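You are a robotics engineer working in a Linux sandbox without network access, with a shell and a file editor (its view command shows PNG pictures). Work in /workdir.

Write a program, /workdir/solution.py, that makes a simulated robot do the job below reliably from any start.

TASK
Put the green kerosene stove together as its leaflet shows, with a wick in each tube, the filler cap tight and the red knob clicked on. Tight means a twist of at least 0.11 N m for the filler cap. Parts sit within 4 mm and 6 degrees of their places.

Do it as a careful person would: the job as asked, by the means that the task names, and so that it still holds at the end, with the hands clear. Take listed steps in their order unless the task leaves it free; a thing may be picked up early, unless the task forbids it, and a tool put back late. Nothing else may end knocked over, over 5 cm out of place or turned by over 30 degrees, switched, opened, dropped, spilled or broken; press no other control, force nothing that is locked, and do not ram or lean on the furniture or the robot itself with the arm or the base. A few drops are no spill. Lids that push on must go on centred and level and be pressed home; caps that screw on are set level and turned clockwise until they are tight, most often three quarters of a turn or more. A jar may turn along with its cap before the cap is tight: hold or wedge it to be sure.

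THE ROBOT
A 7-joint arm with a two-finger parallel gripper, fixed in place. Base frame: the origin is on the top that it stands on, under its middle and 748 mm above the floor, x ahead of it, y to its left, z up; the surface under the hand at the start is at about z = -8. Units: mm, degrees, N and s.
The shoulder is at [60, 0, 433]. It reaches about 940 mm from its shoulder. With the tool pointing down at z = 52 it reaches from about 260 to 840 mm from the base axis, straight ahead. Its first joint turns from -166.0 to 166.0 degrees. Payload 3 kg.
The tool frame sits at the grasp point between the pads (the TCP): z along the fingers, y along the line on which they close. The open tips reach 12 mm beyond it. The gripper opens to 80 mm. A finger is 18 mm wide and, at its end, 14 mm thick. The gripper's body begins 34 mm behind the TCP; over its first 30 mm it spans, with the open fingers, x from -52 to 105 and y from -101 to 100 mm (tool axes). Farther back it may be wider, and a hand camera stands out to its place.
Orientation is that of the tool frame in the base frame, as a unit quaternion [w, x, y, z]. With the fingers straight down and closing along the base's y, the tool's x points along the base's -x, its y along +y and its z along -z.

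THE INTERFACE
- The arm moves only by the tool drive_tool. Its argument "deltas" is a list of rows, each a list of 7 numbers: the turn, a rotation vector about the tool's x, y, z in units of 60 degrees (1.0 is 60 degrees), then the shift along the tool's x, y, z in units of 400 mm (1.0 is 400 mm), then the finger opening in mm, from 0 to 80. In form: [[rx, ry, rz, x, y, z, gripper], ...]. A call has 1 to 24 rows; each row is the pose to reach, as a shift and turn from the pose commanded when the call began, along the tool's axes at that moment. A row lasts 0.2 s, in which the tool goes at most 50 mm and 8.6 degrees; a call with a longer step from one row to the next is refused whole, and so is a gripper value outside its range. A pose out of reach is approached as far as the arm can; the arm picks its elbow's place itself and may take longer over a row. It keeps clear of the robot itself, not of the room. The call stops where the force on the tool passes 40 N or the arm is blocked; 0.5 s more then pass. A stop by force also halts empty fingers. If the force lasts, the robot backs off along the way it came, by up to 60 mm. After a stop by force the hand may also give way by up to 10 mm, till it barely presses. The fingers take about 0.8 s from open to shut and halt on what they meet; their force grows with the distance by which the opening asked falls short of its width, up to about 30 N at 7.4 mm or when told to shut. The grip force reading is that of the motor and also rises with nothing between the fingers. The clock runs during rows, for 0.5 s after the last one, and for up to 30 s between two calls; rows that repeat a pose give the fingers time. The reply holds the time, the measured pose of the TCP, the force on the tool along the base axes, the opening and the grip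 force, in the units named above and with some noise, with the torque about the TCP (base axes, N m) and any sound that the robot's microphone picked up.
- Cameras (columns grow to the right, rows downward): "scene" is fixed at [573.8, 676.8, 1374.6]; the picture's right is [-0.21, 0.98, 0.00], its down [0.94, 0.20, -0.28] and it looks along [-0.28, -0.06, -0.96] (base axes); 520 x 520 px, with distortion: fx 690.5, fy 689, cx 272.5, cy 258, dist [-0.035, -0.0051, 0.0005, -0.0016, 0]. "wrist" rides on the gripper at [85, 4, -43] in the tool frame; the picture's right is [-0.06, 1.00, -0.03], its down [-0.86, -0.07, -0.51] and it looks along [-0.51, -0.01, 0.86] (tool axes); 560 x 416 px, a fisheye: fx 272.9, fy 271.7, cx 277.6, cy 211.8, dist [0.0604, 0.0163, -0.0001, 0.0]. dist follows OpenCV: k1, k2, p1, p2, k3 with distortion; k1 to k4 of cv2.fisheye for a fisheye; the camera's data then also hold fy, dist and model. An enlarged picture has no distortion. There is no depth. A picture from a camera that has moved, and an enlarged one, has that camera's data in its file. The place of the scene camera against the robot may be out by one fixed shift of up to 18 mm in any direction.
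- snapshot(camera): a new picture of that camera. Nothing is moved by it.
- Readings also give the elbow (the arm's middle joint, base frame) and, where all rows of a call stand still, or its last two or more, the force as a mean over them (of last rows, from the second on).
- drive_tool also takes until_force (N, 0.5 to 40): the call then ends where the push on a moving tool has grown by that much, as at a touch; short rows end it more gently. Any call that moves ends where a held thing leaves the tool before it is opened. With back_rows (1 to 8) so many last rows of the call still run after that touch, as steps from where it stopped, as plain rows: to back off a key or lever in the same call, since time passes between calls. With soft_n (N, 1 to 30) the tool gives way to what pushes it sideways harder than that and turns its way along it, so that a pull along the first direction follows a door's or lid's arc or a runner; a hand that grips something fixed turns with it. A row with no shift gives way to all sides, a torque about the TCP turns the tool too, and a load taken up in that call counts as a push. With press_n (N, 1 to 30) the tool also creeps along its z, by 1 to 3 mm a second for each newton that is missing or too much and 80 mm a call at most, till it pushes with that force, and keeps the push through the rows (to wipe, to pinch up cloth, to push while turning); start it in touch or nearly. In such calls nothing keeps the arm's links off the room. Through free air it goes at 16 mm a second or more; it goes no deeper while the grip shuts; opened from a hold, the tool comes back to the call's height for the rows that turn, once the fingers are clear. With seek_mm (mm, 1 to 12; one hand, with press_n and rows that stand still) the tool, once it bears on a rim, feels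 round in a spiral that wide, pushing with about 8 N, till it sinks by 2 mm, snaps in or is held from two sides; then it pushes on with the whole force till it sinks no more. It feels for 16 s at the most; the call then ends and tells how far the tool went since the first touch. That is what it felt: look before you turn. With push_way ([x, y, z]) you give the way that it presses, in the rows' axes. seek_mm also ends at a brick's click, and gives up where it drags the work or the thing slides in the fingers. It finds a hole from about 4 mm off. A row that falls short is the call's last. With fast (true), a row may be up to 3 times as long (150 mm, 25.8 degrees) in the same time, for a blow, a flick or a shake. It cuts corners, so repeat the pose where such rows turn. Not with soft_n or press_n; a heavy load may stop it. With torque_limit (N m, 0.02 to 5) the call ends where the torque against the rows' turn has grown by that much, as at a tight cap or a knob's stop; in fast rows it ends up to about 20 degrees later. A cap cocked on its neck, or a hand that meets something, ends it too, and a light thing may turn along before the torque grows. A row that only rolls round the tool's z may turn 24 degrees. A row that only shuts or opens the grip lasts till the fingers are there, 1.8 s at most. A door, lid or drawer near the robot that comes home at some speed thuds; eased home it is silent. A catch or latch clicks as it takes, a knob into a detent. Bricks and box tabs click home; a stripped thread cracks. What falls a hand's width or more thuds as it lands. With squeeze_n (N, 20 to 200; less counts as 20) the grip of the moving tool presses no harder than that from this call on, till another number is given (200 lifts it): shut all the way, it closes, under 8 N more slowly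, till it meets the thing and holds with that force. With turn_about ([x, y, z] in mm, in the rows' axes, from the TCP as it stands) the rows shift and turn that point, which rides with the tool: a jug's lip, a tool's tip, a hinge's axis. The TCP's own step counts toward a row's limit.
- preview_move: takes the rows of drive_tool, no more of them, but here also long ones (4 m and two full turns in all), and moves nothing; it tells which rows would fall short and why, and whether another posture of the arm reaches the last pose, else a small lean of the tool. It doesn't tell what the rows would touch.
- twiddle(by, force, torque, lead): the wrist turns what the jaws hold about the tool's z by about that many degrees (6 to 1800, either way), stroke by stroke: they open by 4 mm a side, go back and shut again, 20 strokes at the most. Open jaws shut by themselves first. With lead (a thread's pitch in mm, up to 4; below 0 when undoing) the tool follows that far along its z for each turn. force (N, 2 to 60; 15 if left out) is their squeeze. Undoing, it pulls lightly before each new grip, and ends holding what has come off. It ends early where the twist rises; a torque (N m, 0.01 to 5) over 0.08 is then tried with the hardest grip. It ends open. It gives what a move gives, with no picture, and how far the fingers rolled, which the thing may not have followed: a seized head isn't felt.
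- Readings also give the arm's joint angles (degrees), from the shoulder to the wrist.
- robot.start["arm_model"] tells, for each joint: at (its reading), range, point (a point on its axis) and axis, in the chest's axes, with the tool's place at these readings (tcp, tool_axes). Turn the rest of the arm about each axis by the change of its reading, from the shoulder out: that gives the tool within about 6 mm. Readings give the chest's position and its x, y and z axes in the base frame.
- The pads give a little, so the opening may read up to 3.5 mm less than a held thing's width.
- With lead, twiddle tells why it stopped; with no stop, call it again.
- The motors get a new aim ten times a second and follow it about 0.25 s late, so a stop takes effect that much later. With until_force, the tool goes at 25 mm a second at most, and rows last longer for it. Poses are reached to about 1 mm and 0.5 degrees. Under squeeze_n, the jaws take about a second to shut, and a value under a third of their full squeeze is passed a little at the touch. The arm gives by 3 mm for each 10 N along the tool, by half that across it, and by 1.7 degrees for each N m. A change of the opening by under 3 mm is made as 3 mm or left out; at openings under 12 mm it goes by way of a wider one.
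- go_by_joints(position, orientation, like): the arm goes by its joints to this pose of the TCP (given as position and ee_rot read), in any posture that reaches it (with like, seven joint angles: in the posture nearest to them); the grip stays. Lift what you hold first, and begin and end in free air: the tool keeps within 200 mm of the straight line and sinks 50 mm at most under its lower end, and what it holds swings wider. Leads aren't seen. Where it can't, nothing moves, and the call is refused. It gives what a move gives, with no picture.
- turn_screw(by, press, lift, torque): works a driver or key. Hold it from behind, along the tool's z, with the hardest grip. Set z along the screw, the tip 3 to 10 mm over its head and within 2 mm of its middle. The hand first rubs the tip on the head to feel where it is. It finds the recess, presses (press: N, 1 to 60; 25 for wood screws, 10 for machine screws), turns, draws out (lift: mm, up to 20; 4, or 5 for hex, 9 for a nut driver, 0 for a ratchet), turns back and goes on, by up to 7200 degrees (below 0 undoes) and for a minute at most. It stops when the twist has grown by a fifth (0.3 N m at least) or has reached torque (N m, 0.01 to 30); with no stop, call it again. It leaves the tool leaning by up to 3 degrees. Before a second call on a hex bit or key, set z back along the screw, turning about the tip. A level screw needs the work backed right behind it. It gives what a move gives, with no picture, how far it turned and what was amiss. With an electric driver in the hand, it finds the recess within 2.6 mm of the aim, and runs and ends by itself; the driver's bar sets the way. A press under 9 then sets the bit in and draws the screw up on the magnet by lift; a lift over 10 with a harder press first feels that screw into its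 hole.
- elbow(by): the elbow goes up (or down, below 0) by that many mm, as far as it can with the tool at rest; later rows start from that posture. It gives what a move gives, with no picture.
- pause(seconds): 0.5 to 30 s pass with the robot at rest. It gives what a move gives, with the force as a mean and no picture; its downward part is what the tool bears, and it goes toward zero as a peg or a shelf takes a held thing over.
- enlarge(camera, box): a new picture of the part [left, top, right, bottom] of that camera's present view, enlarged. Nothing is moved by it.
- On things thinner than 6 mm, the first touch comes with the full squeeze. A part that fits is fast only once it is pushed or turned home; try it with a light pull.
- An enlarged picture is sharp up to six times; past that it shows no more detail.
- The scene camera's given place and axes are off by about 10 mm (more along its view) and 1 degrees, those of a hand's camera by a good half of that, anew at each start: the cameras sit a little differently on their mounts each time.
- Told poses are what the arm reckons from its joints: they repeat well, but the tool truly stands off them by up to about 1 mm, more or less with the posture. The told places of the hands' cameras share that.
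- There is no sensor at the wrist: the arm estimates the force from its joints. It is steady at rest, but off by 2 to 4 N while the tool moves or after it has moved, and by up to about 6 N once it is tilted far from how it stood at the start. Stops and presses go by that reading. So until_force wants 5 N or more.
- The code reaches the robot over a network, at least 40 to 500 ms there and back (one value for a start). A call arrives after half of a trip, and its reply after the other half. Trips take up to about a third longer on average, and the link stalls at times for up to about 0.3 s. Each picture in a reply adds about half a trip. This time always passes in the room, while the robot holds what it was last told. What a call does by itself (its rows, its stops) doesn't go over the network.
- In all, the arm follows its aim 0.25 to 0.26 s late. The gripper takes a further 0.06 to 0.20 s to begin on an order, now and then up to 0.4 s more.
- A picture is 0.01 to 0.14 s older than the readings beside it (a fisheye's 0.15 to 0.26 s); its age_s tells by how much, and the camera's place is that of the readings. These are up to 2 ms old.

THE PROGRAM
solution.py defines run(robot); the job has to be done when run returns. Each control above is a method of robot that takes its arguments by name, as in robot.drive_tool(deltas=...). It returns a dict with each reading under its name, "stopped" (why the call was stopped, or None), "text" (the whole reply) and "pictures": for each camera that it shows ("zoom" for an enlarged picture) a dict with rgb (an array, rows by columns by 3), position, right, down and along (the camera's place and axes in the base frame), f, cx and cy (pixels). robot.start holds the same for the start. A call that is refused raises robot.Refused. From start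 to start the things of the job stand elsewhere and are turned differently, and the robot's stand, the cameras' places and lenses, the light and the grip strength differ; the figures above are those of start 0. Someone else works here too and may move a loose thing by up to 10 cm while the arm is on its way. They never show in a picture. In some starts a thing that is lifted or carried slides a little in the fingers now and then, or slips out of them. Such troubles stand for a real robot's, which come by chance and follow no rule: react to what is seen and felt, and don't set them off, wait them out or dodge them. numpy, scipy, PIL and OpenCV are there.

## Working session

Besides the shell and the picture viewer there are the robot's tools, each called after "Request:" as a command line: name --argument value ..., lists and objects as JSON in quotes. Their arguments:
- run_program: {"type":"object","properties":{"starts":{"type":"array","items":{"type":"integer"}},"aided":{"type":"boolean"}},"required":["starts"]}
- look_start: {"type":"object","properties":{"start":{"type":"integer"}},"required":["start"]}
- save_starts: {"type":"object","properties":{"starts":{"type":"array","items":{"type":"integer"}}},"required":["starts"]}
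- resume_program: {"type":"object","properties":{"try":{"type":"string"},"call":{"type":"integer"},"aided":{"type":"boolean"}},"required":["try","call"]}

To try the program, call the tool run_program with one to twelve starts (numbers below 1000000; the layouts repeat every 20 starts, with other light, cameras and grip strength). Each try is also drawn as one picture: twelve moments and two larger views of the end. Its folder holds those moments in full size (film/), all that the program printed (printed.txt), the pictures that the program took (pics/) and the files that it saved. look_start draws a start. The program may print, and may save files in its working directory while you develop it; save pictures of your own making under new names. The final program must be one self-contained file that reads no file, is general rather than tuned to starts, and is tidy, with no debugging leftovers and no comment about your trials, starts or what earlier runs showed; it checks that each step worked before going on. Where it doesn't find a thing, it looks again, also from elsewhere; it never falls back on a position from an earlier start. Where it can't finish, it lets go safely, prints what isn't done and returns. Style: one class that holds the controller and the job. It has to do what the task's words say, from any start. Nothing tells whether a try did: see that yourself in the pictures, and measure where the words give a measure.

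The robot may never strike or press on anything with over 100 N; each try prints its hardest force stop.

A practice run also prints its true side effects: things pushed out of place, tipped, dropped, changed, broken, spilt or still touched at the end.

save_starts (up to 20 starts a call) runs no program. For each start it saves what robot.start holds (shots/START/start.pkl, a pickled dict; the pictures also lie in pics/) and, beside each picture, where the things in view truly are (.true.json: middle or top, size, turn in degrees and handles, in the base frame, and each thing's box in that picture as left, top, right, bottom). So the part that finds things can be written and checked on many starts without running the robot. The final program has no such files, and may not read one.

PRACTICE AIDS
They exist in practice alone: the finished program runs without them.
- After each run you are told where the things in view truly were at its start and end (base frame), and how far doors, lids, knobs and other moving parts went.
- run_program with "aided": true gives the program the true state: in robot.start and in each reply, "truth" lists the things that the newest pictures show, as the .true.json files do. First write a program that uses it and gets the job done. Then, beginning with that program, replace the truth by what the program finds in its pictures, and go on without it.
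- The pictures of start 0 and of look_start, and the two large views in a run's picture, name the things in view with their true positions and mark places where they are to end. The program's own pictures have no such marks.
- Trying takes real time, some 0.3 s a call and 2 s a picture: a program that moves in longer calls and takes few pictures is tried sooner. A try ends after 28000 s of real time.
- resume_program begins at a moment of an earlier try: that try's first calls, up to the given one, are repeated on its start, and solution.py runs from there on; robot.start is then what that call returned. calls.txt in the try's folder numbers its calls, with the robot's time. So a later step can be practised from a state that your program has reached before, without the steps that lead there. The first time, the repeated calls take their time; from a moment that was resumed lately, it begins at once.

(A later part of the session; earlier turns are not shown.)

```bash
cd /workdir && sed -n 1,380p src/3_job.py
```

```text
# ---------------------------------------------------------------- the controller and the job

class StoveJob:
    """Drives the arm and assembles the stove. A step that goes wrong raises RuntimeError and is tried again."""

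    def __init__(self, robot):
        self.robot = robot
        self.reply = self.tool = self.aim = None
        self.clicked = False
        self.note(robot.start)
        self.opening = 80.0
        self.lens = robot.snapshot(camera="wrist")["pictures"]["wrist"]
        self.mount = inv(self.tool) @ camera_pose(self.lens)
        self.fix = np.eye(4)
        self.scale = 1.0
        self.table = 0.0
        self.tank = None
        self.fitted = []
        self.loose = []
        self.load = None
        self.clutter = np.zeros((0, 3))
        self.ground = PLATE
        self.stations = self.first_views = None
        self.last_seen = self.tool
        self.blocked = []

    # ------------------------------------------------------------ moving

    def note(self, reply):
        self.reply = reply
        self.tool = frame(reply["position"])
        self.tool[:3, :3] = Rotation.from_quat(np.roll(reply["ee_rot"], -1)).as_matrix()
        self.aim = self.tool
        self.clicked |= bool(re.search("heard:.*(snap|click)", reply.get("text", "")))

    def rows(self, poses):
        """Rows count from the commanded pose, which self.aim keeps track of."""
        changes = [inv(self.aim) @ pose for pose in poses]
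        return [np.r_[turn_of(change) / 60, change[:3, 3] / 400, self.opening].tolist() for change in changes]

    def drive(self, poses, **options):
        """One call through these poses."""
        self.note(self.robot.drive_tool(deltas=self.rows(poses), **options))
        miss = inv(poses[-1]) @ self.tool
        if not self.reply["stopped"] and "press_n" not in options and norm(miss[:3, 3]) < 8 and norm(turn_of(miss)) < 3:
            self.aim = poses[-1] @ frame(0.35 * miss[:3, 3], 0.35 * turn_of(miss))
        if self.load:
            self.last_seen = self.tool
            if self.reply["finger_gap"] < 0.4 * self.load.gap:
                self.load = None
                raise RuntimeError("it slipped out of the fingers")

    def follow(self, poses, **options):
        """Goes through the poses and tells whether it got to the last."""
        poses = in_rows(self.aim, poses)
        for first in range(0, len(poses), 23):
            leg = poses[first:first + 23]
            self.drive(leg + leg[-1:], **options)
            if self.reply["stopped"] or apart(leg[-1], self.tool) > 8:
                return False
        return True

    def move(self, goal, step=40, **options):
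        return self.follow(path(self.aim, goal, step), **options)

    def feel(self, goal, step=10):
        """Goes slowly to the goal, ending at a touch that is felt twice; tells whether it got there."""
        touched = None
        while not self.move(goal, step, until_force=6):
            if touched is not None and apart(touched, goal) < apart(self.tool, goal) + 1.5:
                return False
            touched, step = self.tool, min(step, 2.5)
        return True

    def settle(self, goal):
        for _ in range(3):
            if norm(goal[:2, 3] - self.tool[:2, 3]) > 0.5:
                self.move(goal, 5)

    def grip(self, squeeze=200):
        """Shuts the fingers and tells how wide they stay."""
        self.opening = 0.0
        for _ in range(3):
            self.drive([self.aim], squeeze_n=squeeze)
            if not self.reply["stopped"]:
                break
        return self.reply["finger_gap"]

    def release(self):
        self.opening, self.load = min(80.0, self.reply["finger_gap"] + 8), None
        for _ in range(3):
            self.drive([self.aim])
            if not self.reply["stopped"]:
                break

    def obstacles(self, *without):
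        """The tops of all that is known to stand around."""
        tops = [self.clutter, np.c_[PLATE, np.full(len(PLATE), 45)], circle(SHOULDER[:2], 85, 290, 40)]
        tops += [hull_of(part.model, part.pose) for part in self.loose if all(part is not other for other in without)]
        return np.vstack(tops + [hull_of(self.stove(), self.tank)])

    def nearby(self, pose, *without):
        tops = self.obstacles(*without)
        points = columns(tops[norm(tops[:, :2] - pose[:2, 3], axis=1) < 280], pose[2, 3] - 25)
        return points[np.unique(np.round(points / 5), axis=0, return_index=True)[1]]

    def route(self, goal):
        """Poses over all obstacles to the goal, or to as low over it as is clear. A load is carried low."""
        if self.tank is None:
            return path(self.aim, at_least(goal, 300), 35)
        spread, margin, least = (22, 12, 30) if self.load else (45, 25, 150)
        unseen = [around_base(around, radius, 280) for around in (self.stations[0] - 10, self.stations[-1] + 10)
                  for radius in range(100, 1000, 10)]
        below = skyline(np.vstack([self.obstacles(), unseen]), spread)

        def lift(placed):
            return (np.maximum(below(placed) + margin, self.table + least) - placed[:, 2]).max()

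        poses, heights = [self.aim] + long_path(self.aim, goal, 20), []
        for pose in poses:
            points = [box_points(*box, 15) for box in finger_boxes(self.reply["finger_gap"]) + body_boxes(pose)]
            points = np.vstack(points + ([hull_of(self.load.model, self.load.held)] if self.load else []))
            pose = raised(pose, lift(carry(pose, points)))
            heights.append(pose[2, 3] + max(0, lift(carry(eased(pose), points))))
        heights[0], heights[-1] = max(heights[0], self.aim[2, 3]), max(heights[-1], goal[2, 3])
        steps = np.abs(np.subtract.outer(range(len(poses)), range(len(poses))))
        heights = (heights - 20 * np.maximum(steps - 1, 0)).max(1)
        poses = [raised(pose, height - pose[2, 3]) for pose, height in zip(poses, heights)]
        return path(self.aim, poses[0], 25) + poses[1:]

    def rise(self, by):
        self.move(raised(self.aim, by), 10)

    def go_by_joints(self, goal, like):
        turn = np.roll(Rotation.from_matrix(goal[:3, :3]).as_quat(), 1)
        try:
            self.note(self.robot.go_by_joints(position=goal[:3, 3].tolist(), orientation=turn.tolist(), like=like))
        except self.robot.Refused:
            self.move(goal)

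    def swing(self, goal):
        """Climbs, and goes by the joints to a pose high in the air, into the posture with the elbow straight up."""
        place = self.tool[:3, 3]
        high = downward(around_base(azimuth(place), np.clip(distance_out(place), 380, 620), 380), heading_of(self.tool))
        if place[2] < 340 and not self.follow(self.route(high)):
            if self.reply["stopped"]:
                raise RuntimeError("the hand was stopped on its way up")
            self.go_by_joints(high, self.reply["joint angles"])
        self.go_by_joints(goal, [azimuth(goal[:3, 3]), 0, 0, 110, 0, 70, -45 - wrist_turn(goal)])

    def wound_up(self):
        aside = polar(1, azimuth(self.tool[:3, 3]) + 90) @ (self.reply["elbow"] - SHOULDER)[:2]
        return abs(aside) > 110 or abs(self.reply["joint angles"][2]) > 60 or abs(self.reply["joint angles"][4]) > 110

    def fly(self, goal):
        """Goes along the route to the goal, setting right an arm that has wound up."""
        for again in (False, True):
            if again or self.wound_up() and not self.load:
                around = azimuth(self.tool[:3, 3])
                self.swing(downward(around_base(around, 520, 400), around + 45 + wrist_turn(goal)))
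            if self.follow(self.route(goal)) or not self.reply["stopped"] and self.follow(self.route(goal)):
                return
            if self.reply["stopped"]:
                break
        self.blocked.append(goal)
        raise RuntimeError("the hand was stopped on its way")

    def lower(self, goal, step=10):
        if not self.feel(goal, step) and apart(goal, self.tool) > 3:
            raise RuntimeError("the hand met something on its way down")

    def best_in_reach(self, options):
        """The cheapest of some (cost, tool's pose, ...); a steep pose is first tried out without moving."""
        for option in sorted(options, key=lambda option: option[0])[:120]:
            if tilt_of(option[1]) > STEEP:
                return option
            poses = long_path(self.aim, raised(option[1], 150), 100)
            rows = self.rows([eased(pose) for pose in poses[::len(poses) // 20 + 1]] + [option[1]])
            if "every row is in reach" in self.robot.preview_move(deltas=rows)["text"]:
                return option
        raise RuntimeError("it is out of reach")

    # ------------------------------------------------------------ looking

    def stove(self):
        return model_of("tank", self.scale, self.fitted)

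    def look(self, point=None, radius=95):
        """A view from the wrist, enlarged around the point where that shows more."""
        half = np.inf
        if point is not None:
            eye = SimpleNamespace(lens=self.lens, pose=self.tool @ self.mount @ self.fix)
            half = self.lens["f"] * np.arctan(radius / norm(point - eye.pose[:3, 3]))
        if half < 165:
            middle = np.clip(project(eye, point), half, np.array(self.lens["rgb"].shape[1::-1]) - half)
            box = [int(edge) for edge in np.r_[middle - half, middle + half]]
            view = make_view(self.robot.enlarge(camera="wrist", box=box)["pictures"]["zoom"], self.fix)
        else:
            view = make_view(self.robot.snapshot(camera="wrist")["pictures"]["wrist"], self.fix)
        view.tool = view.told @ inv(self.mount)
        blank_hand(view, view.tool, self.reply["finger_gap"])
        return view

    def hover(self, around, radius, height, target):
        """Brings the camera high over the work, looking at the table the target's distance out."""
        slant = np.degrees(np.arctan2(target - radius, height) - np.arctan2(-self.mount[0, 2], self.mount[2, 2]))
        self.swing(downward(around_base(around, radius, height), around, slant) @ frame(-self.mount[:3, 3]))

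    def overview(self, around, radius):
        self.hover(around, radius, 540, 520)
        return self.look()

    def screens(self, *without):
        """What may hide things in a view."""
        parts = [part for part in self.loose if all(apart(part.pose, pose) > 15 for pose in without)]
        return [(part.model, part.pose) for part in parts] + [(self.stove(), self.tank)]

    def facing(self, point, heading, distance, pitch=0.0, roll=0.0):
        """The tool's pose from which its camera sees the point well clear of the fingers."""
        sight = distance * np.array([-np.sin(np.radians(26)), 0, np.cos(np.radians(26))])
        return downward(point, heading, pitch, roll) @ frame(-sight - self.mount[:3, 3])

    def inspect(self, model, pose, earlier=()):
        """A close view of what is expected at the pose, from a new side where little hides it."""
        middle, radius = ball_of(model, pose)
        radius = max(95, radius + 10)
        distance = max(2.1 * radius, (self.table + 250 - middle[2]) / 0.9)
        screens = self.screens(pose)[:-1] if model.shape == "tank" else self.screens(pose)
        options = []
        for heading, pitch in product(heading_of(self.tool) + np.arange(0, 360, 20), (0, 20, -25, -50)):
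            tool = self.facing(middle, heading, distance, pitch)
            eye = SimpleNamespace(pose=tool @ self.mount)
            if reachable(tool):
                covered = sum(hidden(eye, hull_of(model, pose), *screen).mean() for screen in screens)
                alike = sum(max(0, 1.5 - 2 * apart(eye.pose, view.pose) / distance) for view in earlier)
                turning = abs(wrist_turn(tool)) + abs(wrist_turn(tool) - wrist_turn(self.tool))
                options.append((covered + alike + abs(pitch) / 100 + turning / 1200, tool))
        if not options:
            raise RuntimeError("it can't be looked at")
        self.fly(cheapest(options)[1])
        view = self.look(middle, radius)
        view.screens = screens
        return view

    def calibrate(self):
        """Finds the tank, and by it the stove's size, the table's height and the camera mount's error."""
        start = azimuth(self.tool[:3, 3])
        for around in np.clip(start + np.array([0, 30, -30, 70, -70]), -120, 120):
            view = self.overview(around, 500)
            grid = ground_grid(view.pose[:2, 3] - 500, view.pose[:2, 3] + 500, 2.5)
            hints = [hint for size in np.arange(0.88, 1.12, 0.025)
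                     for hint in peaks(rim_map([view], grid, rims_of(model_of("tank", size), -5)), grid, 100, 1)]
            if self.measure_tank(max(hints, key=lambda hint: hint[0])[1]):
                return
        raise RuntimeError("the tank was not found")

    def measure_tank(self, near):
        views, sightings = [], []
        for turn, distance, pitch, roll in ((0, 330, -15, 0), (-80, 230, 0, 0), (0, 230, -22, -22),
                                            (0, 230, -22, 22), (95, 230, 0, 0), (0, 230, 0, 0)):
            middle = np.r_[near, 80]
            self.move(self.facing(middle, azimuth(middle) + turn, distance, pitch, roll))
            view = self.look(middle, 105)
            sighting = spot_bare_tank(view, near)
            if sighting[2] > 0.65:
                views.append(view)
                sightings.append(sighting)
                near = sightings[0][0][:2, 3]
            elif not views:
                return False
        fix, tank, scale, stray = solve_mount(views, sightings)
        if len(views) < 5 or stray > 1.5:
            return False
        self.fix, self.tank, self.scale, self.table = fix, tank, scale, tank[2, 3]
        self.stations = azimuth(tank[:3, 3]) + np.arange(-80, 61, 10)
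        return True

    def track_tank(self, view, give=1.5):
        """Follows the tank, which slides easily, and tells whether it has stayed about where it was."""
        pose = refine([view], self.stove(), self.tank, (give, give, 0, 0, 0, give / 1.5), reaches=(6, 4, 2.5, 2))
        quality = support(view, self.stove(), pose)
        for other, rival in spot(view, self.stove(), self.tank[:3, 3], 120) if quality < 0.6 else []:
            if rival > quality + 0.04:
                pose, quality = other, rival
        if quality < 0.42:
            raise RuntimeError("the tank isn't where it was")
        self.tank, before = pose, self.tank
        return apart(pose, before) < 6

    def wanted(self, kind):
        """How many parts of this kind are still to be found."""
        known = [k for k, _ in self.fitted] + [part.kind for part in self.loose + [self.load] if part]
        return [k for k, _ in STEPS].count(kind) - known.count(kind)

    def survey(self, missing=None, effort=0):
        """Looks over the whole work place for the loose parts and for whatever else stands there."""
        views = [self.overview(around, (540, 440)[k % 2]) for k, around in enumerate(self.stations)]
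        self.first_views = self.first_views or views
        rim = np.array([around_base(around + more, 960, 0) for around in self.stations for more in (-20, 0, 20)])
        grid = ground_grid(rim.min(0), rim.max(0), 2.0)
        self.clutter, self.loose = with_boards(relief(views, grid, self.table), self.table), []
        self.track_tank(self.inspect(self.stove(), self.tank))
        for kind in ("stand", "shield", "outer", "inner", "wick", "spreader", "knob", "cap"):
            if kind != missing or kind == "wick":
                self.find(kind, views, grid)
        if missing:
            self.find_fallen(missing, views, grid, effort)
            self.find(missing, views, grid)
        for model, pose in [(part.model, part.pose) for part in self.loose] + [(self.stove(), self.tank)]:
            self.clutter = self.clutter[inside(self.clutter, hull_of(model, pose)) < -14]
            self.ground = np.vstack([self.ground, hull_of(model, pose)[:, :2]])

    def find(self, kind, views, grid):
        """Has a close look at each place where the wide views suggest a standing part of this kind."""
        if not self.wanted(kind):
            return
        model = model_of("stored wick" if kind == "wick" else kind, self.scale)
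        level = self.table + HOLDER_FLOOR * self.scale * (kind == "wick")
        hints = []
        for score, place in peaks(rim_map(views, grid, rims_of(model, level)) * self.surveyed(grid), grid, 15, 12):
            pose = frame(np.r_[place, level])
            nearest = sorted(views, key=lambda view: apart(view.pose, pose))[:4]
            if not self.taken(pose):
                hints.append((score + np.mean([match(view, model, pose, [pose])[0] + has_colour(view, model, pose) / 2
                                               for view in nearest]), pose))
        for _, hint in sorted(hints, key=lambda hint: -hint[0])[:3 + self.wanted(kind)]:
            close = []
            while len(close) < 2 and self.wanted(kind) and not self.taken(hint):
                try:
                    close.append(self.inspect(model, hint, close))
                except RuntimeError:
                    break
                for pose, quality in spot(close[-1], model, hint[:3, 3], *((100, 12) if kind == "wick" else (20, 2))):
                    if quality > 0.72 and self.wanted(kind) and not self.taken(pose):
                        self.loose.append(SimpleNamespace(kind=kind, model=model, pose=pose))

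    def find_fallen(self, kind, views, grid, effort):
        """Searches where the wide views show something new, the nearer to where the part was lost the sooner."""
        middle, radius = ball_of(model_of(kind, self.scale), frame((0, 0, self.table)))
        on_tank = norm(grid - self.tank[:2, 3], axis=2) < 108 * self.scale
        change = cv2.GaussianBlur(novelty(self.first_views, views, grid, middle[2] + 60 * on_tank), (0, 0), radius / 3)
        change = change * self.surveyed(grid) / (1 + on_tank + (norm(grid - self.last_seen[:2, 3], axis=2) / 500) ** 2)
        for _, place in peaks(change, grid, 40 + radius, 2 + 2 * effort):
            if self.wanted(kind):
                self.search(kind, place, max(0.85 - 0.05 * effort, 0.68))

    def search(self, kind, place, least=0.72):
        """Looks from four sides for a part that lies anyhow near this place, on the table or on the stove."""
        model, near, views = model_of(kind, self.scale), frame(np.r_[place, self.table]), []
        (middle, radius), out = ball_of(model, near), distance_out(place)
        for aside, back in ((-230, 80), (0, -80), (0, 270), (230, 80)):
            around = np.clip(azimuth(place) + bearing((out, aside)), self.stations[0] - 10, self.stations[-1] + 10)
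            self.hover(around, np.clip(out - back, 330, 680), 430, out)
            views.append(self.look(middle, radius + 75))
            views[-1].screens = self.screens()
        known = [self.seat_pose(seat) for other, seat in self.fitted if other == kind]
        known += [part.pose for part in self.loose if part.kind == kind]
        heights = (0, 55, 110) if apart(near, self.tank) < 150 + radius else (0,)
        found = [(-quality, pose) for height in heights
                 for pose, quality in spot_fallen(views, model, near[:3, 3] + (0, 0, height), self.table, known)
                 if quality > least and hull_of(model, pose)[:, 2].min() < self.table + heights[-1] + 40]
        if found:
            self.loose.append(SimpleNamespace(kind=kind, model=model, pose=rested(model, cheapest(found)[1], self.table)))

    def surveyed(self, places, margin=-8):
        """Which places lie in the arm's reach and, by this angle, inside the sector that the wide views cover."""
        x, y = np.moveaxis(places - SHOULDER[:2], -1, 0)
        aside = np.abs(np.degrees(np.arctan2(y, x)) - self.stations.mean())
        return (aside < np.ptp(self.stations) / 2 - margin) & (np.abs(np.hypot(x, y) - 535) < 385)

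    def taken(self, pose):
        return apart(pose, self.tank) < 105 * self.scale or any(apart(pose, part.pose) < 15 for part in self.loose)

    # ------------------------------------------------------------ picking up

    def grips(self, part):
        """All ways to take a part, as (tool's pose, grasp, part's pose). A sleeve's top is the end that is taken."""
        pose = part.pose if part.kind == "stand" else part.pose @ spin(bearing(part.pose[2]))
```

```bash
cd /workdir && sed -n 381,720p src/3_job.py
```

```text
        turned_over = upended(pose, GRASPS[part.kind].mirror * self.scale)
        hull = hull_of(part.model, pose)
        floor = hull[:, 2].min() + 1.5
        pitches = range(-102, 103, 6) if tilt_of(pose) > 10 else range(-28, 29, 7)
        headings = range(0, 360, 15 if part.kind == "stand" else 10)
        holds = [(GRASPS[part.kind], pose), (GRASPS_FROM_BELOW[part.kind], turned_over)]
        if part.kind == "inner" and tilt_of(pose) > 60:
            holds += [(INNER_BY_WALL, pose), (INNER_BY_WALL, turned_over)]
        for hold, end in holds:
            for pitch, heading, side in product(pitches, headings, {-hold.aside, hold.aside}):
                height = hold.tips * self.scale + polar(6, abs(pitch)).sum()
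                tool = end @ downward(np.r_[polar(side * self.scale, heading + 90), height], heading, pitch)
                tool = tool @ frame((0, 0, -6))
                lift = max(0, floor - tips_height(tool, hold.width * self.scale + 15))
                tool = frame(lift * np.r_[-end[:2, 2], 1]) @ tool
                if tilt_of(tool) > 112 and abs(tool[2, 1]) < 0.6 and lift < 12.5:
                    yield tool, hold, end if part.kind in SLEEVES else pose
        for pitch, heading in product(range(-28, 29, 7), headings) if tilt_of(pose) > 60 else ():
            tool = downward(ball_of(part.model, pose)[0], heading, pitch)
            width = np.ptp(hull @ tool[:3, 1])
            if width < 65 and abs(tool[:, 1] @ pose[:, 2]) > 0.97:
                yield raised(tool, max(0, floor - tips_height(tool, 0))), grasp(0, width / self.scale, 0), pose

    def plan_grip(self, part, *without):
        """The grip that leaves the hand room and is nearest to the part's axis, as (cost, *grip, strain)."""
        hull, options = hull_of(part.model, part.pose), []
        points = self.nearby(frame(np.r_[hull[:, :2].mean(0), hull[:, 2].max() / 2]), part, *without)
        for tool, hold, pose in [grip for grip in self.grips(part) if reachable(grip[0])]:
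            own = np.vstack([hull, columns(hull[norm(hull[:, :2] - tool[:2, 3], axis=1) > 30], tool[2, 3])])
            strain = self.strain(tool, hold.width * self.scale + 15, np.vstack([points, own]) if hold.aside else points)
            options.append((strain + righting(inv(tool) @ pose) + 20 * abs(tool[2, 1]), tool, hold, pose, strain))
        return self.best_in_reach(options)

    def strain(self, tool, opening, points):
        """A cost for how awkward a pose of the hand is, or has proved to be."""
        failed = sum(apart(tool, other) < 60 and norm(turn_of(inv(other) @ tool)) < 35 for other in self.blocked)
        return crowding(tool, opening, points, self.table) + (wrist_turn(tool) / 90) ** 2 + 10 * failed

    def pick(self, kind):
        """Takes a part so that it can be put on. One that has fallen over is stood up first."""
        leave = [kind, "wick"]
        for _ in range(7):
            if not self.load:
                self.take(self.choose(kind, leave))
            if self.load.kind == kind and self.load.upright:
                return
            leave.append(self.load.kind)
            self.search(self.load.kind, self.set_down(kind))
        raise RuntimeError("it could not be stood up")

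    def choose(self, kind, leave):
        """The part of this kind that is easiest to get at, or else a loose neighbour that is in its way."""
        plans = [(*self.plan_grip(part), part) for part in self.loose if part.kind == kind]
        if not plans:
            raise RuntimeError("it was not found")
        *_, strain, part = cheapest(plans)
        if strain > 18:
            plans += [(self.plan_grip(part, other)[0] + self.plan_grip(other)[0] + 12, other) for other in self.loose
                      if other.kind not in leave and apart(other.pose, part.pose) < 260]
        return cheapest(plans)[-1]

    def free_places(self, due):
        """Places on the table where the load leaves room around the stove and the parts, as (cost, place)."""
        radius = max(40, rims_of(self.load.model, 0)[0][0] if self.load.kind != "wick" else 0)
        beside = self.clutter[inside(self.clutter, self.ground) > -150, :2]
        grid = ground_grid(self.tank[:2, 3] - 450, self.tank[:2, 3] + 450, 10)
        places, tops = grid.reshape(-1, 2), self.obstacles()
        room = np.min([KDTree(tops[:, :2]).query(places)[0], KDTree(tops[tops[:, 2] > 200, :2]).query(places)[0] - 90,
                       inside(places, np.vstack([self.ground, beside]))], axis=0) - radius
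        cost = (norm(places - self.tool[:2, 3], axis=1) / 40 + np.abs(norm(places - SHOULDER[:2], axis=1) - 520) / 20
                + np.maximum(60 - room, 0) / 4 + 5 * np.maximum(15 - room, 0))
        for pose, wanted in [(part.pose, 130 if part.kind == due else 70) for part in self.loose] + [(self.tank, 160)]:
            cost += np.maximum(wanted + radius - norm(places - pose[:2, 3], axis=1), 0) / 2
        merit = self.surveyed(grid, 15) / (1 + cost.reshape(grid.shape[:2]))
        return [(1 / score, place) for score, place in peaks(merit, grid, 40, 8)]

    def stances(self):
        """Some poses of the tool that rest the load on the table at the origin, as (cost, pose)."""
        stances = []
        for pitch in range(-80, 81, 2):
            pose = downward((0, 0, 0), 0, pitch) @ self.load.held
            foot = np.r_[ball_of(self.load.model, pose)[0][:2], hull_of(self.load.model, pose)[:, 2].min()]
            tool = downward((0, 0, self.table) - foot, 0, pitch)
            tool = raised(tool, max(0, self.table + 1 - tips_height(tool, 0)))
            if crowding(frame((500, 0, 0)) @ tool, 0, self.clutter[:0], self.table) < 1:
                stances.append((tilt_of(pose) / 2 + 10 * (tilt_of(pose) > 101), tool))
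        return sorted(stances, key=lambda stance: stance[0])[:17:4]

    def set_down(self, due):
        """Sets the load on the table, as nearly upright as the hand allows and out of the way of the kind of part
        that is due. Tells where."""
        self.track_load(self.look())
        options, stances = [], self.stances()
        for cost, place in self.free_places(due):
            points = self.nearby(frame(np.r_[place, self.table]))
            if not self.load.upright:
                again = [downward(np.r_[place, self.table + 22], heading, PITCHES[0]) for heading in range(0, 360, 20)]
                cost += min([self.strain(tool, 45, points) for tool in again if reachable(tool)] + [60])
            for heading, (lean, stance) in product(range(0, 360, 15), stances):
                tool = frame(np.r_[place, 0], (0, 0, heading)) @ stance
                if reachable(tool):
                    options.append((cost / 2 + lean + self.strain(tool, self.load.gap + 10, points), tool, place))
        _, tool, place = self.best_in_reach(options)
        self.fly(tool)
        self.feel(raised(tool, -2), 3)
        self.release()
        self.move(self.aim @ frame((0, 0, -35)), 6)
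        self.rise(100)
        return place

    def take(self, part):
        _, grip, hold, part.pose, _ = self.plan_grip(part)
        held, back = inv(grip) @ part.pose, frame((0, 0, -30 * (tilt_of(part.pose) > 15) * bool(hold.aside)))
        self.opening, self.last_seen = hold.width * self.scale + 15, part.pose
        self.fly(raised(grip @ back, 90))
        self.confirm(part)
        self.lower(raised(part.pose @ inv(held) @ back, 40))
        self.confirm(part)
        if back[2, 3]:
            self.lower(part.pose @ inv(held) @ back, 3)
        self.lower(part.pose @ inv(held), 3)
        gap, upright = self.grip(), tilt_of(held) > 150
        if not max(0.25, upright * hold.width * self.scale - 4) < gap < hold.width * self.scale + 2.5:
            raise RuntimeError("the fingers did not close on it")
        self.loose = [other for other in self.loose if other is not part]
        self.load = SimpleNamespace(kind=part.kind, gap=gap, held=inv(self.tool) @ part.pose, upright=upright,
                                    model=model_of("held wick" if part.kind == "wick" else part.kind, self.scale))
        self.load.held[1, 3] = held[1, 3]
        self.rise(30)

    def confirm(self, part):
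        """Makes sure that a part still stands where it was seen, unless it is hidden from here."""
        hull = hull_of(part.model, part.pose)
        view = self.look(hull.mean(0), max(95, 1.1 * ball_of(part.model, part.pose)[1]))
        view.screens = self.screens(part.pose)
        if len(outline(part.model, part.pose, view)[0]) < 20:
            return
        pose = refine([view], part.model, part.pose, (0.6, 0.6, 0, 0, 0, 0.5), frame(hull.mean(0)), (6, 4, 2.5))
        if support(view, part.model, pose) < 0.5:
            raise RuntimeError("it isn't where it was")
        part.pose = pose

    # ------------------------------------------------------------ putting on

    def track_load(self, view):
        """Finds how the part sits between the fingers, where it may have slid, swung or, held by its wall, turned."""
        slide, yaw = (0, 8) if GRASPS[self.load.kind].aside else (1 if self.load.kind == "wick" else 5, 0)
        trials = [view.tool @ frame((x, 0, z), (0, swing, 0) + turn * self.load.held[:3, 2]) @ self.load.held
                  for x, turn in product(range(-slide, slide + 1), range(-yaw, yaw + 1))
                  for z, swing in product(range(-4, 10), range(-15, 16))]
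        pose, _ = refit(view, self.load.model, view.tool @ self.load.held, trials,
                        (slide / 6 + yaw / 10, 0.3, 1, 0.7, 1.5, 0.7 + yaw / 10), view.tool)
        self.load.held = inv(view.tool) @ pose

    def plan_turn(self, seat):
        """By how much the part is best turned on its seat, for the hand's sake."""
        points, options = self.nearby(seat), []
        for turn in range(0, 360, 120 if self.load.kind == "stand" else 10):
            tool = seat @ spin(turn) @ inv(self.load.held)
            options.append((self.strain(tool, self.load.gap + 10, points) - 100 * reachable(tool)
                            + abs(wrist_turn(tool) - wrist_turn(self.tool)) / 180, turn))
        return min(options)[1]

    def seat_pose(self, seat):
        return self.tank @ frame(self.scale * np.array(seat))

    def seated_tool(self, seat, turn):
        """Where the tool stands when what it holds is on its seat."""
        return self.seat_pose(seat) @ spin(turn) @ inv(self.load.held)

    def lowest(self, tool, kind):
        """The tool's pose, raised as far as is needed to keep the finger tips off the stove."""
        return raised(tool, max(0, self.table + GRASPS[kind].floor * self.scale - tips_height(tool, -28)))

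    def line_up(self, give):
        view = self.look()
        self.track_load(view)
        view.screens = [(self.load.model, view.tool @ self.load.held)]
        if not self.track_tank(view, give):
            raise RuntimeError("the tank has been moved")

    def place(self, kind, seat):
        """Lowers what the hand holds into its seat and lets it go there."""
        clear, guided = self.scale * np.array(ENTRIES[kind])
        turn = self.plan_turn(self.seat_pose(seat))
        self.fly(self.seated_tool(seat, turn))
        self.line_up(1.5)
        self.move(at_least(self.seated_tool(seat, turn), self.aim[2, 3]), 10)
        self.lower(raised(self.seated_tool(seat, turn), clear))
        self.line_up(0.3)
        goal = self.seated_tool(seat, turn)
        self.settle(raised(goal, clear))
        self.clicked = False
        if not self.feel(self.lowest(raised(goal, -1), kind), 2.5) and self.tool[2, 3] > goal[2, 3] + guided:
            self.drive([self.aim] * 3, press_n=8, seek_mm=3, push_way=(-self.aim[2, :3]).tolist())
            if self.tool[2, 3] > goal[2, 3] + guided:
                raise RuntimeError("it did not go down into its seat")
        self.release()
        self.rise(25)

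    def press(self, point, forces):
        """Presses on a point with the shut fingers, harder and harder until something clicks."""
        place = point + (0, 0, 12)
        points = self.nearby(frame(place))
        tool = min((downward(place, heading) for heading in range(0, 360, 10)),
                   key=lambda pose: self.strain(pose, 0, points) - 100 * reachable(pose))
        self.fly(tool)
        self.opening = 0.0
        self.lower(raised(tool, 6))
        self.feel(raised(tool, -1), 2)
        for force in forces:
            if not self.clicked:
                self.drive([self.aim] * 8, press_n=force)
        self.rise(35)

    def plan_strokes(self, place):
        """The heading from which the hand can turn clockwise about this place, and by how much."""
        points = self.nearby(frame(place))
        headings = azimuth(place) + 45 + np.arange(140, -121, -10)
        costs = [self.strain(downward(place, heading), 38 * self.scale, points) for heading in headings]
        _, first, count = min((max(costs[first:first + count + 1]) - count / 2, first, count)
                              for count in range(3, 13) for first in range(len(headings) - count))
        return headings[first], 10 * count

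    def twist(self):
        """Tries the cap with a short turn. Its twist is the torque that goes when the fingers open."""
        self.grip(24)
        self.drive([self.aim @ spin(angle) for angle in (2, 4, 6)])
        held = self.reply["ft_torque"][2]
        self.release()
        return held - self.reply["ft_torque"][2]

    def tighten(self, seat):
        """Screws the cap down in strokes that leave the hand room, until it is measured to be tight."""
        place = carry(self.seat_pose(seat), (0, 0, 12 + 10 * self.scale))
        heading, stroke = self.plan_strokes(place)
        opening = GRASPS["cap"].width * self.scale + 9
        self.fly(downward(place, heading))
        self.opening = opening
        self.lower(downward(place + (0, 0, 3), heading))
        for turn in range(0, 1440, stroke):
            self.opening = opening
            self.drive([self.aim])
            if not self.move(downward(place + (0, 0, max(0, 3 - turn / 180)), heading)):
                break
            self.note(self.robot.twiddle(by=stroke, force=20, torque=1.45 * TIGHT, lead=2))
            if "twist" in (self.reply["stopped"] or ""):
                if any(self.twist() > 1.2 * TIGHT for _ in range(6)):
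                    return
            elif self.reply["stopped"]:
                break
        raise RuntimeError("it did not get tight")

    def locate(self, kind, seat):
        """Looks for the part on or over its seat; gives its pose, or None."""
        model = model_of(kind, self.scale)
        view = self.inspect(model, self.seat_pose(seat))
        view.screens[-1] = (model, self.seat_pose(seat))
        self.track_tank(view)
        view.screens[-1] = (self.stove(), self.tank)
        leans = [0] if kind == "wick" else range(-8, 9, 2)
        trials = [self.seat_pose(seat) @ frame((0, 0, height), (a, b, 0))
                  for height, a, b in product(range(0, ENTRIES[kind][0], 2), leans, leans)]
        pose, quality = refit(view, model, self.seat_pose(seat), trials, (0.5, 0.5, 1, 1, 1, 0))
        return pose if quality > 0.55 else None

    def is_home(self, pose, seat):
        return pose is not None and apart(pose, self.seat_pose(seat)) < 2.5 and tilt_of(pose) < 4

    def secure(self, kind, seat, pose):
        """Tightens, clicks, nudges or sets anew a part that is on its seat, and tells whether it is home then."""
        if kind == "cap":
            self.tighten(seat)
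        elif kind == "knob":
            self.press(carry(pose, (0, 0, 17.8 * self.scale)), (14, 22, 30, 30))
            if not self.clicked:
                raise RuntimeError("it did not click")
        elif self.is_home(pose, seat):
            return True
        elif kind == "wick":
            self.clicked = False
            self.press(carry(pose, (0, 0, 54 * self.scale)), (6,))
        else:
            self.take(SimpleNamespace(kind=kind, model=model_of(kind, self.scale), pose=pose))
            self.place(kind, seat)
        return self.is_home(self.locate(kind, seat), seat)

    # ------------------------------------------------------------ the job

    def withdraw(self):
        """Gets the hand up and clear, after a setback or at the end."""
        self.blocked.append(self.tool)
        for _ in range(3):
            try:
                if not self.load and self.opening < 1:
                    self.release()
                self.rise(30)
                return self.fly(at_least(self.aim, 300))
            except RuntimeError as why:
                print(f"While drawing back: {why}")

    def fit(self, kind, seat):
        """One step of the leaflet."""
        for attempt in range(6):
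            try:
                pose = self.locate(kind, seat) if attempt and not self.load else None
                if pose is None:
                    if attempt and not self.load:
                        self.survey(kind, attempt)
                    self.pick(kind)
                    self.place(kind, seat)
                    pose = self.locate(kind, seat)
                if pose is None or not self.secure(kind, seat, pose):
                    raise RuntimeError("it does not sit on its seat")
                return self.fitted.append((kind, seat))
            except (RuntimeError, self.robot.Refused) as why:
                print(f"{NAMES[kind]}: {why}")
                self.withdraw()
        raise RuntimeError(f"the {NAMES[kind]} could not be put on")

    def assemble(self):
        try:
            self.calibrate()
            self.survey()
            for kind, seat in STEPS:
                self.fit(kind, seat)
            print("The stove is put together.")
        except (RuntimeError, self.robot.Refused) as why:
            print(f"Stopped: {why}. Not done:", ", ".join(NAMES[kind] for kind, _ in STEPS[len(self.fitted):]))
            if self.load:
                self.set_down(None)
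        self.withdraw()


def run(robot):
    StoveJob(robot).assemble()
```

```bash
cd /workdir && cat dev/tail.py dev/x5.py; cat dev/rs.sh dev/ev.sh dev/sm.sh dev/ed.py
```

```text
# ================================================================ development harness
import pickle, traceback, time, sys
np.set_printoptions(precision=1, suppress=True, linewidth=200)
_NM={'cap':'filler cap','knob':'wick knob','spreader':'flame spreader','stand':'pot stand','shield':'heat shield','outer':'outer flame sleeve','inner':'inner flame sleeve','wick':'stove wick','stored wick':'stove wick','tank':'stove tank'}
_L=SimpleNamespace(f=None,pics=[],job=None,n=0,t=0)
def _log(*a):
    print(*a,file=_L.f,flush=True)
def _who(n=3):
    f=sys._getframe(2); out=[]
    while f:
        if isinstance(f.f_locals.get('self'),StoveJob) and f.f_code.co_name not in('drive','assemble','fit','look','move') and f.f_code.co_name[0] not in '<_': out.append(f.f_code.co_name)
        f=f.f_back
    return '<'.join(out[:n])
class _Proxy:
    def __init__(s,r): s.r=r; s.start=r.start; s.Refused=r.Refused
    def __getattr__(s,name):
        def call(**k):
            _L.n+=1
            r=getattr(s.r,name)(**k)
            if name in('snapshot','enlarge'):
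                p=list(r['pictures'].values())[0]; p['idx']=len(_L.pics); p['truth']=r.get('truth'); j=_L.job
                q=dict(p); q['rgb']=cv2.imencode('.png',p['rgb'])[1]
                _L.pics.append(dict(pic=q,who=_who(),fits=[],call=_L.n,state=pickle.dumps({a:b for a,b in vars(j).items() if not callable(b) and a not in('robot','lens','reply','clutter','first_views','ground')}) if j else None,gap=j and j.reply['finger_gap']))
            elif 'position' in r:
                ex=[l[:330] for l in r['text'].split('\n') if not l.startswith(('time','position','ee_rot','contact_f','ft_t','finger_','joint','elbow','chest','mean f','stops so'))]
                ex=[e[:60] if e.startswith('stopped in row') and 'force on the tool' in e else e for e in ex]
                T=frame(); T[:3,:3]=Rotation.from_quat(np.roll(r['ee_rot'],-1)).as_matrix()
                _log('%d t%.0f'%(_L.n,r['time']),_who(),name if name!='drive_tool' else '',np.array(r['position']),'h%.0f'%heading_of(T),'F',np.array(r['contact_force']),'Mz',r['ft_torque'][2],'g',r['finger_gap'],r['finger_force'],'el%.0f,%.0f'%(r['elbow'][2],np.dot(np.array(r['elbow'][:2])-SHOULDER[:2],polar(1,azimuth(np.array(r['position']))+90))),'j%.0f,%.0f,%.0f,%.0f,%.0f,%.0f'%tuple(np.array(r['joint angles'])[[0,1,2,4,5,6]]),*ex,*(['STOP='+str(r['stopped'])[:25]] if name=='twiddle' else []))
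            elif 'every row is in' not in r['text']: _log(_L.n,name,r['text'][:200].replace(chr(10),' '))
            return r
        return call
_support=support
def support(view,model,pose,*a,**k):
    q=_support(view,model,pose,*a,**k); i=view.lens.get('idx')
    if sys._getframe(1).f_code.co_name in('<lambda>','<genexpr>') or i is None: return q
    _L.pics[i]['fits'].append((model,pose,q,list(view.screens)))
    top=max(d.high for d in SHAPES[model.shape]) if model.shape!='stand' else 143
    c=carry(pose,[0,0,top/2*model.scale]); T=[t for t in view.lens.get('truth') or [] if t['name']==_NM.get(model.shape)]
    e=''
    if T:
        t=min(T,key=lambda t:norm(c-t['centre'])); e='err %s tilt %s'%(c-t['centre'],t['tilt'])+(' yaw %.1f'%(wrap(3*(bearing(pose[:,0])-t['yaw']))/3) if model.shape in('tank','stand') else '')
    x=''
    if 'track_load' in _who():
        d=inv(view.tool)@pose@inv(_L.job.load.held); x='slide %s %s'%(d[:3,3],turn_of(d))
    _log('   #%d'%i,_who(2),model.shape,'%.2f'%q,pose[:3,3],'tilt %.1f'%tilt_of(pose),'yaw %.1f'%bearing(pose[:,0]) if model.shape in('tank','stand') else '',e,x)
    return q
_polish=polish
def polish(views,model,pose):
    pose,q=_polish(views,model,pose); top=max(d.high for d in SHAPES[model.shape]) if model.shape!='stand' else 143
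    c=carry(pose,[0,0,top/2*model.scale]); T=[t for v in views for t in v.lens.get('truth') or [] if t['name']==_NM.get(model.shape)]
    t=T and min(T,key=lambda t:norm(c-t['centre']))
    for v in views: _L.pics[v.lens['idx']]['fits'].append((model,pose,q,list(v.screens)))
    _L.pol.append((q,'#%d %s q%.2f %s tilt %.0f'%(views[0].lens['idx'],model.shape,q,c,tilt_of(pose))+(' err %s tilt %s'%(c-t['centre'],t['tilt']) if t else '')))
    return pose,q
_sf=spot_fallen
def spot_fallen(*a):
    _L.pol=[(0,'nothing')]; r=_sf(*a); _log('   FALLEN',a[2],max(_L.pol)[1]); return r
_print=print
def print(*a,**k):
    _print(*a,**k)
    if 'file' not in k: _log('!!',*a)
def _wrapm(name,fmt):
    f=getattr(StoveJob,name)
    def _g(self,*a,**k):
        r=f(self,*a,**k); _log('  >',name,fmt(self,r,*a)); return r
    setattr(StoveJob,name,_g)
_wrapm('plan_grip',lambda j,r,p,*a:'%s cost %.1f strain %.1f turn %.0f tilt %.0f slant %.0f'%(p.kind,r[0],r[4],wrist_turn(r[1]),180-tilt_of(r[1]),180-tilt_of(inv(r[1])@r[3])))
_wrapm('twist',lambda j,r:'%.2f'%r)
_wrapm('plan_strokes',lambda j,r,p:'%s cost %s'%(r,np.array([crowding(downward(p,r[0]-k),38*j.scale,j.nearby(frame(p)),j.table) for k in range(0,r[1]+1,10)])))
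_wrapm('plan_turn',lambda j,r,s:'cost %.1f'%crowding(s@spin(r)@inv(j.load.held),j.load.gap+10,j.nearby(s),j.table))
_wrapm('measure_tank',lambda j,r,*a:'%s s %.3f table %.1f'%(r,j.scale,j.table))
def run(robot):
    _L.f=open('dev.txt','w'); t0=time.time()
    try:
        _L.job=StoveJob(_Proxy(robot))
        _main(_L.job)
    except Exception:
        print(traceback.format_exc()[-700:])
    finally:
        pickle.dump(dict(pics=_L.pics,clutter=_L.job.clutter,lens=_L.job.lens),open('log.pkl','wb'))
        _log('real',time.time()-t0,'cpu',time.process_time())
def _main(j): j.assemble()
_bir=StoveJob.best_in_reach
def _b(self,options):
    r=_bir(self,options)
    if sys._getframe(1).f_code.co_name=='set_down': _log('  > set_down %s cost %.1f (best %.1f) turn %.0f tilt %.0f part tilt %.0f'%(self.load.kind,r[0],cheapest(options)[0],wrist_turn(r[1]),180-tilt_of(r[1]),tilt_of(r[1]@self.load.held)),r[2])
    return r
StoveJob.best_in_reach=_b
def _main(j):
    j.calibrate(); j.survey(); rng=np.random.default_rng(int(abs(j.tank[0,3])*1000)); done=set(); place=j.place
    def dropping(kind,seat):
        if kind in done: return place(kind,seat)
        done.add(kind); R=in_rows(j.aim,j.route(j.seated_tool(seat,j.plan_turn(j.seat_pose(seat))))); k=int(rng.integers(1,max(2,len(R)-2)))
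        j.follow(R[:k]); t=rng.choice([0,0,-15,15]); _log('INJECT',kind,'%d/%d'%(k,len(R)),t,'h %.0f'%(hull_of(j.load.model,j.tool@j.load.held)[:,2].min()-j.table))
        if t: j.follow([raised(j.aim@frame(turn=(0,t,0)),8)])
        j.opening,j.load=j.load.gap+8,None; j.follow([raised(p@frame(turn=(0,t,0)),8*bool(t)) for p in R[k:k+2]]); j.last_seen=j.tool
        raise RuntimeError('injected')
    j.place=dropping; j.tighten=lambda seat:None; home=j.is_home; j.is_home=lambda p,s:home(p,s) or (p is not None and s==STEPS[0][1])
    ch=j.choose; j.choose=lambda k:([p for p in j.loose if p.model.shape=='wick'==k] or [ch(k)])[0]
    for kind,seat in STEPS[:3]+STEPS[8:]:
        try: j.fit(kind,seat); _log('RESULT ok',kind)
        except RuntimeError as e: _log('RESULT FAIL',kind); break
_print=lambda *a,**k:(_L.f.write(' '.join(map(str,a))+'\n'),_L.f.flush()) if 'file' in k else None
#!/bin/sh
# rs.sh RUNno: events per start
for d in runs/$1*; do echo "== ${d#runs/} $(grep -n 'RESULT\|!!\|INJECT' $d/dev.txt | grep -v injected | cut -c1-70 | sed 's/!! [a-z ]*: /!/; s/[0-9]*:RESULT ok.*/ok/; s/RESULT //; s/INJECT /+/' | tr '\n' '|')"; done
#!/bin/sh
# ev.sh RUNdir from to: recovery events
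sed -n "$2,$3p" runs/$1/dev.txt | grep 'FALLEN\|> plan_grip\|> set_down\|!!\|INJECT\|grip<take\|release<set_down' | sed 's/ el[0-9][-0-9,]* j[-0-9,]*//; s/ Mz [-0-9.]*//; s/ F \[[^]]*\]//; s/FALLEN \[[^]]*\]/FALLEN/; s/  */ /g' | uniq | cut -c1-${W:-120}
#!/bin/sh
# sm.sh RUN_prefix pattern [B] [A]: compact grep in the logs
grep -n -B${3:-0} -A${4:-0} -- "$2" runs/$1*/dev.txt | sed 's/^runs.[0-9]*_start//; s/.dev.txt//; s/ el[0-9][-0-9,]* j[-0-9,]*//; s/: the force on the tool changed.*/ TOUCH/; s/  */ /g' | cut -c1-${W:-170}
import re
def sub(f,a,b):
    p='/workdir/src/'+{1:'1_head.py',2:'2_vision.py',3:'3_job.py'}[f]; s=open(p).read()
    assert s.count(a)==1,(s.count(a),a); open(p,'w').write(s.replace(a,b))
def fn(f,name,new):
    """replace a function/method by new text (may hold several defs, or be empty)"""
    p='/workdir/src/'+{1:'1_head.py',2:'2_vision.py',3:'3_job.py'}[f]; s=open(p).read(); import ast
    n=[n for top in ast.parse(s).body for n in ([top]+(top.body if isinstance(top,ast.ClassDef) else [])) if isinstance(n,ast.FunctionDef) and n.name==name]; assert len(n)==1,name
    n=n[0]; L=s.split('\n'); a=min([n.lineno]+[d.lineno for d in n.decorator_list])-1; b=n.end_lineno
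    if not new.strip():
        while b<len(L)-1 and not L[b].strip(): b+=1
    L[a:b]=new.strip('\n').split('\n') if new.strip() else []; open(p,'w').write('\n'.join(L))
```

```bash
cd /workdir && ls dev runs | tr '\n' ' '; cat dev/pv.py; df -h /workdir | tail -1
```

```text
dev: ba003.pkl base.py cal.pkl cases e1.py e2.py e3.py e4.py e5.py e6.py e7.py ed.py ev.sh fit0.py fl.py g1.py g2.py h.py lg.py mk.sh mont.py mt.py off.py p1.py p10.py p11.py p12.py p13.py p14.py p15.py p16.py p17.py p18.py p2.py p3.py p4.py p5.py p6.py p7.py p8.py p9.py pv.py rs.sh sm.sh src_v0 src_v1 src_v2 t_b.py t_c.py t_cal.py t_cl.py t_f.py t_f2.py t_f3.py t_find.py t_fp.py t_g.py t_g2.py t_g3.py t_m.py t_mv.py t_n.py t_ob.py t_s.py t_sd.py t_st.py t_w.py t_x.py tab.py tail.py top.py x1.py x2.py x3.py x4.py x5.py  runs: 002_start4 003_start10 004_start10 005_start10 006_start10 007_start10 008_start10 009_start10 011_start20 011_start21 011_start22 011_start23 011_start24 011_start25 011_start26 011_start27 011_start28 011_start29 012_start12 012_start30 012_start31 012_start32 012_start33 012_start34 012_start35 012_start36 012_start37 012_start38 012_start39 012_start5 013_start21 013_start24 013_start30 014_start10 015_start24 016_start24 017_start21 017_start24 017_start30 017_start34 018_start21 018_start22 018_start24 018_start30 018_start34 018_start37 019_start0 019_start11 019_start12 019_start13 019_start22 019_start3 019_start34 019_start5 019_start6 019_start7 019_start8 019_start9 020_start1 020_start10 020_start15 020_start16 020_start17 020_start18 020_start19 020_start4 021_start1 021_start15 021_start16 021_start17 021_start18 021_start4 022_start1 022_start15 022_start16 022_start18 022_start4 023_start1 023_start10 023_start14 023_start15 023_start16 023_start17 023_start18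 023_start19 023_start2 023_start4 # pv.py RUN cols idx... : logged pictures with the fitted outlines (env S, O, RAW=1, ALL=1, C=crop half size about the fit)
from off import *
def rundir(run): return run if os.path.exists(run) else 'runs/'+run if os.path.exists('runs/'+run) else sorted(glob.glob(f'runs/{run}*'))[-1]
def getview(l):
    p=dict(l['pic']); p['rgb']=cv2.imdecode(p['rgb'],1); st=SimpleNamespace(**pickle.loads(l['state'])) if l['state'] else None
    v=make_view(p,st.fix if st else np.eye(4))
    if st: v.tool=v.told@inv(st.mount); blank_hand(v,v.tool,l['gap'])
    return v,st
if __name__=='__main__':
    ims=[]; L=None
    for a in [sys.argv[1]+':']+sys.argv[3:]:
        if a.endswith(':'): L=load(rundir(a[:-1]))['pics']; continue
        i=int(a); l=L[i]; v,st=getview(l); k=float(os.environ.get('K',1))
        im=cv2.resize(v.lens['rgb'][...,::-1],None,fx=k,fy=k,interpolation=cv2.INTER_CUBIC)
        best={}
        for n,f in enumerate(l['fits']):
            key=n if os.environ.get('ALL') else f[0].shape
            if key not in best or f[2]>best[key][2]: best[key]=f
        for (m,p,q,sc),col in zip(best.values(),[(255,255,0),(255,0,255),(0,255,255)]*20):
            v.screens=sc; pts=outline(m,p,v)[0]
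            if not os.environ.get('RAW') and len(pts):
                for u in project(v,carry(p,pts)): cv2.circle(im,tuple(np.round(((u+.5)*k-.5)*16).astype(int).tolist()),12,col,-1,cv2.LINE_AA,4)
        if os.environ.get('C') and best:
            m,p=list(best.values())[0][:2]; h=int(int(os.environ['C'])*k); u=project(v,hull_of(m,p)).mean(0)*k
            im=cv2.getRectSubPix(im,(2*h,2*h),(float(round(u[0]))+.5,float(round(u[1]))+.5))
        cv2.putText(im,'%d %s %s'%(i,l['who'][:14],' '.join('%.2f'%f[2] for f in best.values())),(4,16),0,0.55,(0,255,255),2); ims.append(im)
    mont(ims,int(sys.argv[2]),os.environ.get('O','v/a.png'),float(os.environ.get('S',1)))
/dev/vda        252G   12G   71G  14% /
```

```bash
cd /workdir && cat dev/off.py; cat dev/t_w.py | head -40; K=1 C=90 RAW=1 python dev/pv.py 023_start1 2 313 312 >/dev/null; grep -n "locate.* wick " runs/019_start3/dev.txt | head -4
```

```text
import pickle,glob,sys,time,os
os.environ.setdefault('OMP_NUM_THREADS','1'); os.environ.setdefault('OPENBLAS_NUM_THREADS','1')
for f in sorted(glob.glob('/workdir/src/[0-9]*.py')): exec(compile(open(f).read(),f,'exec'))
np.set_printoptions(precision=2,suppress=True,linewidth=170)
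RUNS=sorted(glob.glob('runs/011_*')+glob.glob('runs/012_*'))
NM={'cap':'filler cap','knob':'wick knob','spreader':'flame spreader','stand':'pot stand','shield':'heat shield','outer':'outer flame sleeve','inner':'inner flame sleeve','wick':'stove wick','tank':'stove tank'}
def load(r): return pickle.load(open(r+'/log.pkl','rb'))
def overlay(view,model,pose,im=None,col=(255,255,0)):
    if im is None: im=np.ascontiguousarray(view.lens['rgb'][...,::-1])
    for u in project(view,carry(pose,outline(model,pose,view)[0])): cv2.circle(im,tuple(np.round(u*16).astype(int).tolist()),14,col,-1,cv2.LINE_AA,4)
    return im
def mont(ims,cols,out='v/a.png',s=1):
    h=max(i.shape[0] for i in ims); w=max(i.shape[1] for i in ims)
    ims=[cv2.copyMakeBorder(i,0,h-i.shape[0],0,w-i.shape[1],cv2.BORDER_CONSTANT) for i in ims]
    while len(ims)%cols: ims.append(np.zeros_like(ims[0]))
    m=np.vstack([np.hstack(ims[k:k+cols]) for k in range(0,len(ims),cols)])
    cv2.imwrite(out,cv2.resize(m,None,fx=s,fy=s,interpolation=cv2.INTER_AREA))
def pmap(f,xs):
    import multiprocessing as mp
    cv2.setNumThreads(0)
    with mp.Pool(2) as p: return p.map(f,xs,1)
from pv import *
rows=[]
for run in ('013_start24','013_start21','013_start30'):
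    L=load(rundir(run))['pics']; prev=''
    for i,l in enumerate(L):
        if 'line_up' in l['who'] and 'confirm' in prev:
            v,st=getview(l)
            if st.load.kind=='wick':
                P=v.tool@st.load.held; s=st.scale
                eye=carry(inv(P),v.pose[:3,3]); d=unit(eye[:2])
                z=np.arange(-6,66,0.1)
                pts=np.stack([np.c_[np.tile(5.3*d+k*np.array([-d[1],d[0]]),(len(z),1)),z]*s for k in(-.7,0,.7)])
                prof=sample(v.image,project(v,carry(P,pts))).mean(0); g=norm(np.gradient(prof,axis=0),axis=1)*10
                pk=[(round(z[k],1),int(g[k])) for k in range(1,len(z)-1) if g[k]>=g[max(0,k-5):k+6].max() and g[k]>7]
                print(run,i,st.load.held[:3,3],pk)
                pts=np.array([[np.r_[5.3*d+k*np.array([-d[1],d[0]]),zz]*s for k in np.arange(-8,8,.1)] for zz in z[::-1]])
                rows.append(np.clip(sample(v.image,project(v,carry(P,pts)))*1.5,0,255).astype(np.uint8)[...,::-1].copy())
        prev=l['who']
mont(rows,len(rows))
244:   #47 locate wick 0.97 [434.3 268.7  75.5] tilt 0.7  err [ 0.5 -0.6  0.9] tilt 0 
245:   #47 locate wick 0.97 [434.3 268.7  75.5] tilt 0.7  err [ 0.5 -0.6  0.9] tilt 0 
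275:   #52 locate wick 0.95 [409.7 245.5  75.3] tilt 0.9  err [0.8 0.1 0.6] tilt 0 
276:   #52 locate wick 0.95 [409.7 245.5  75.3] tilt 0.9  err [0.8 0.1 0.6] tilt 0 
```

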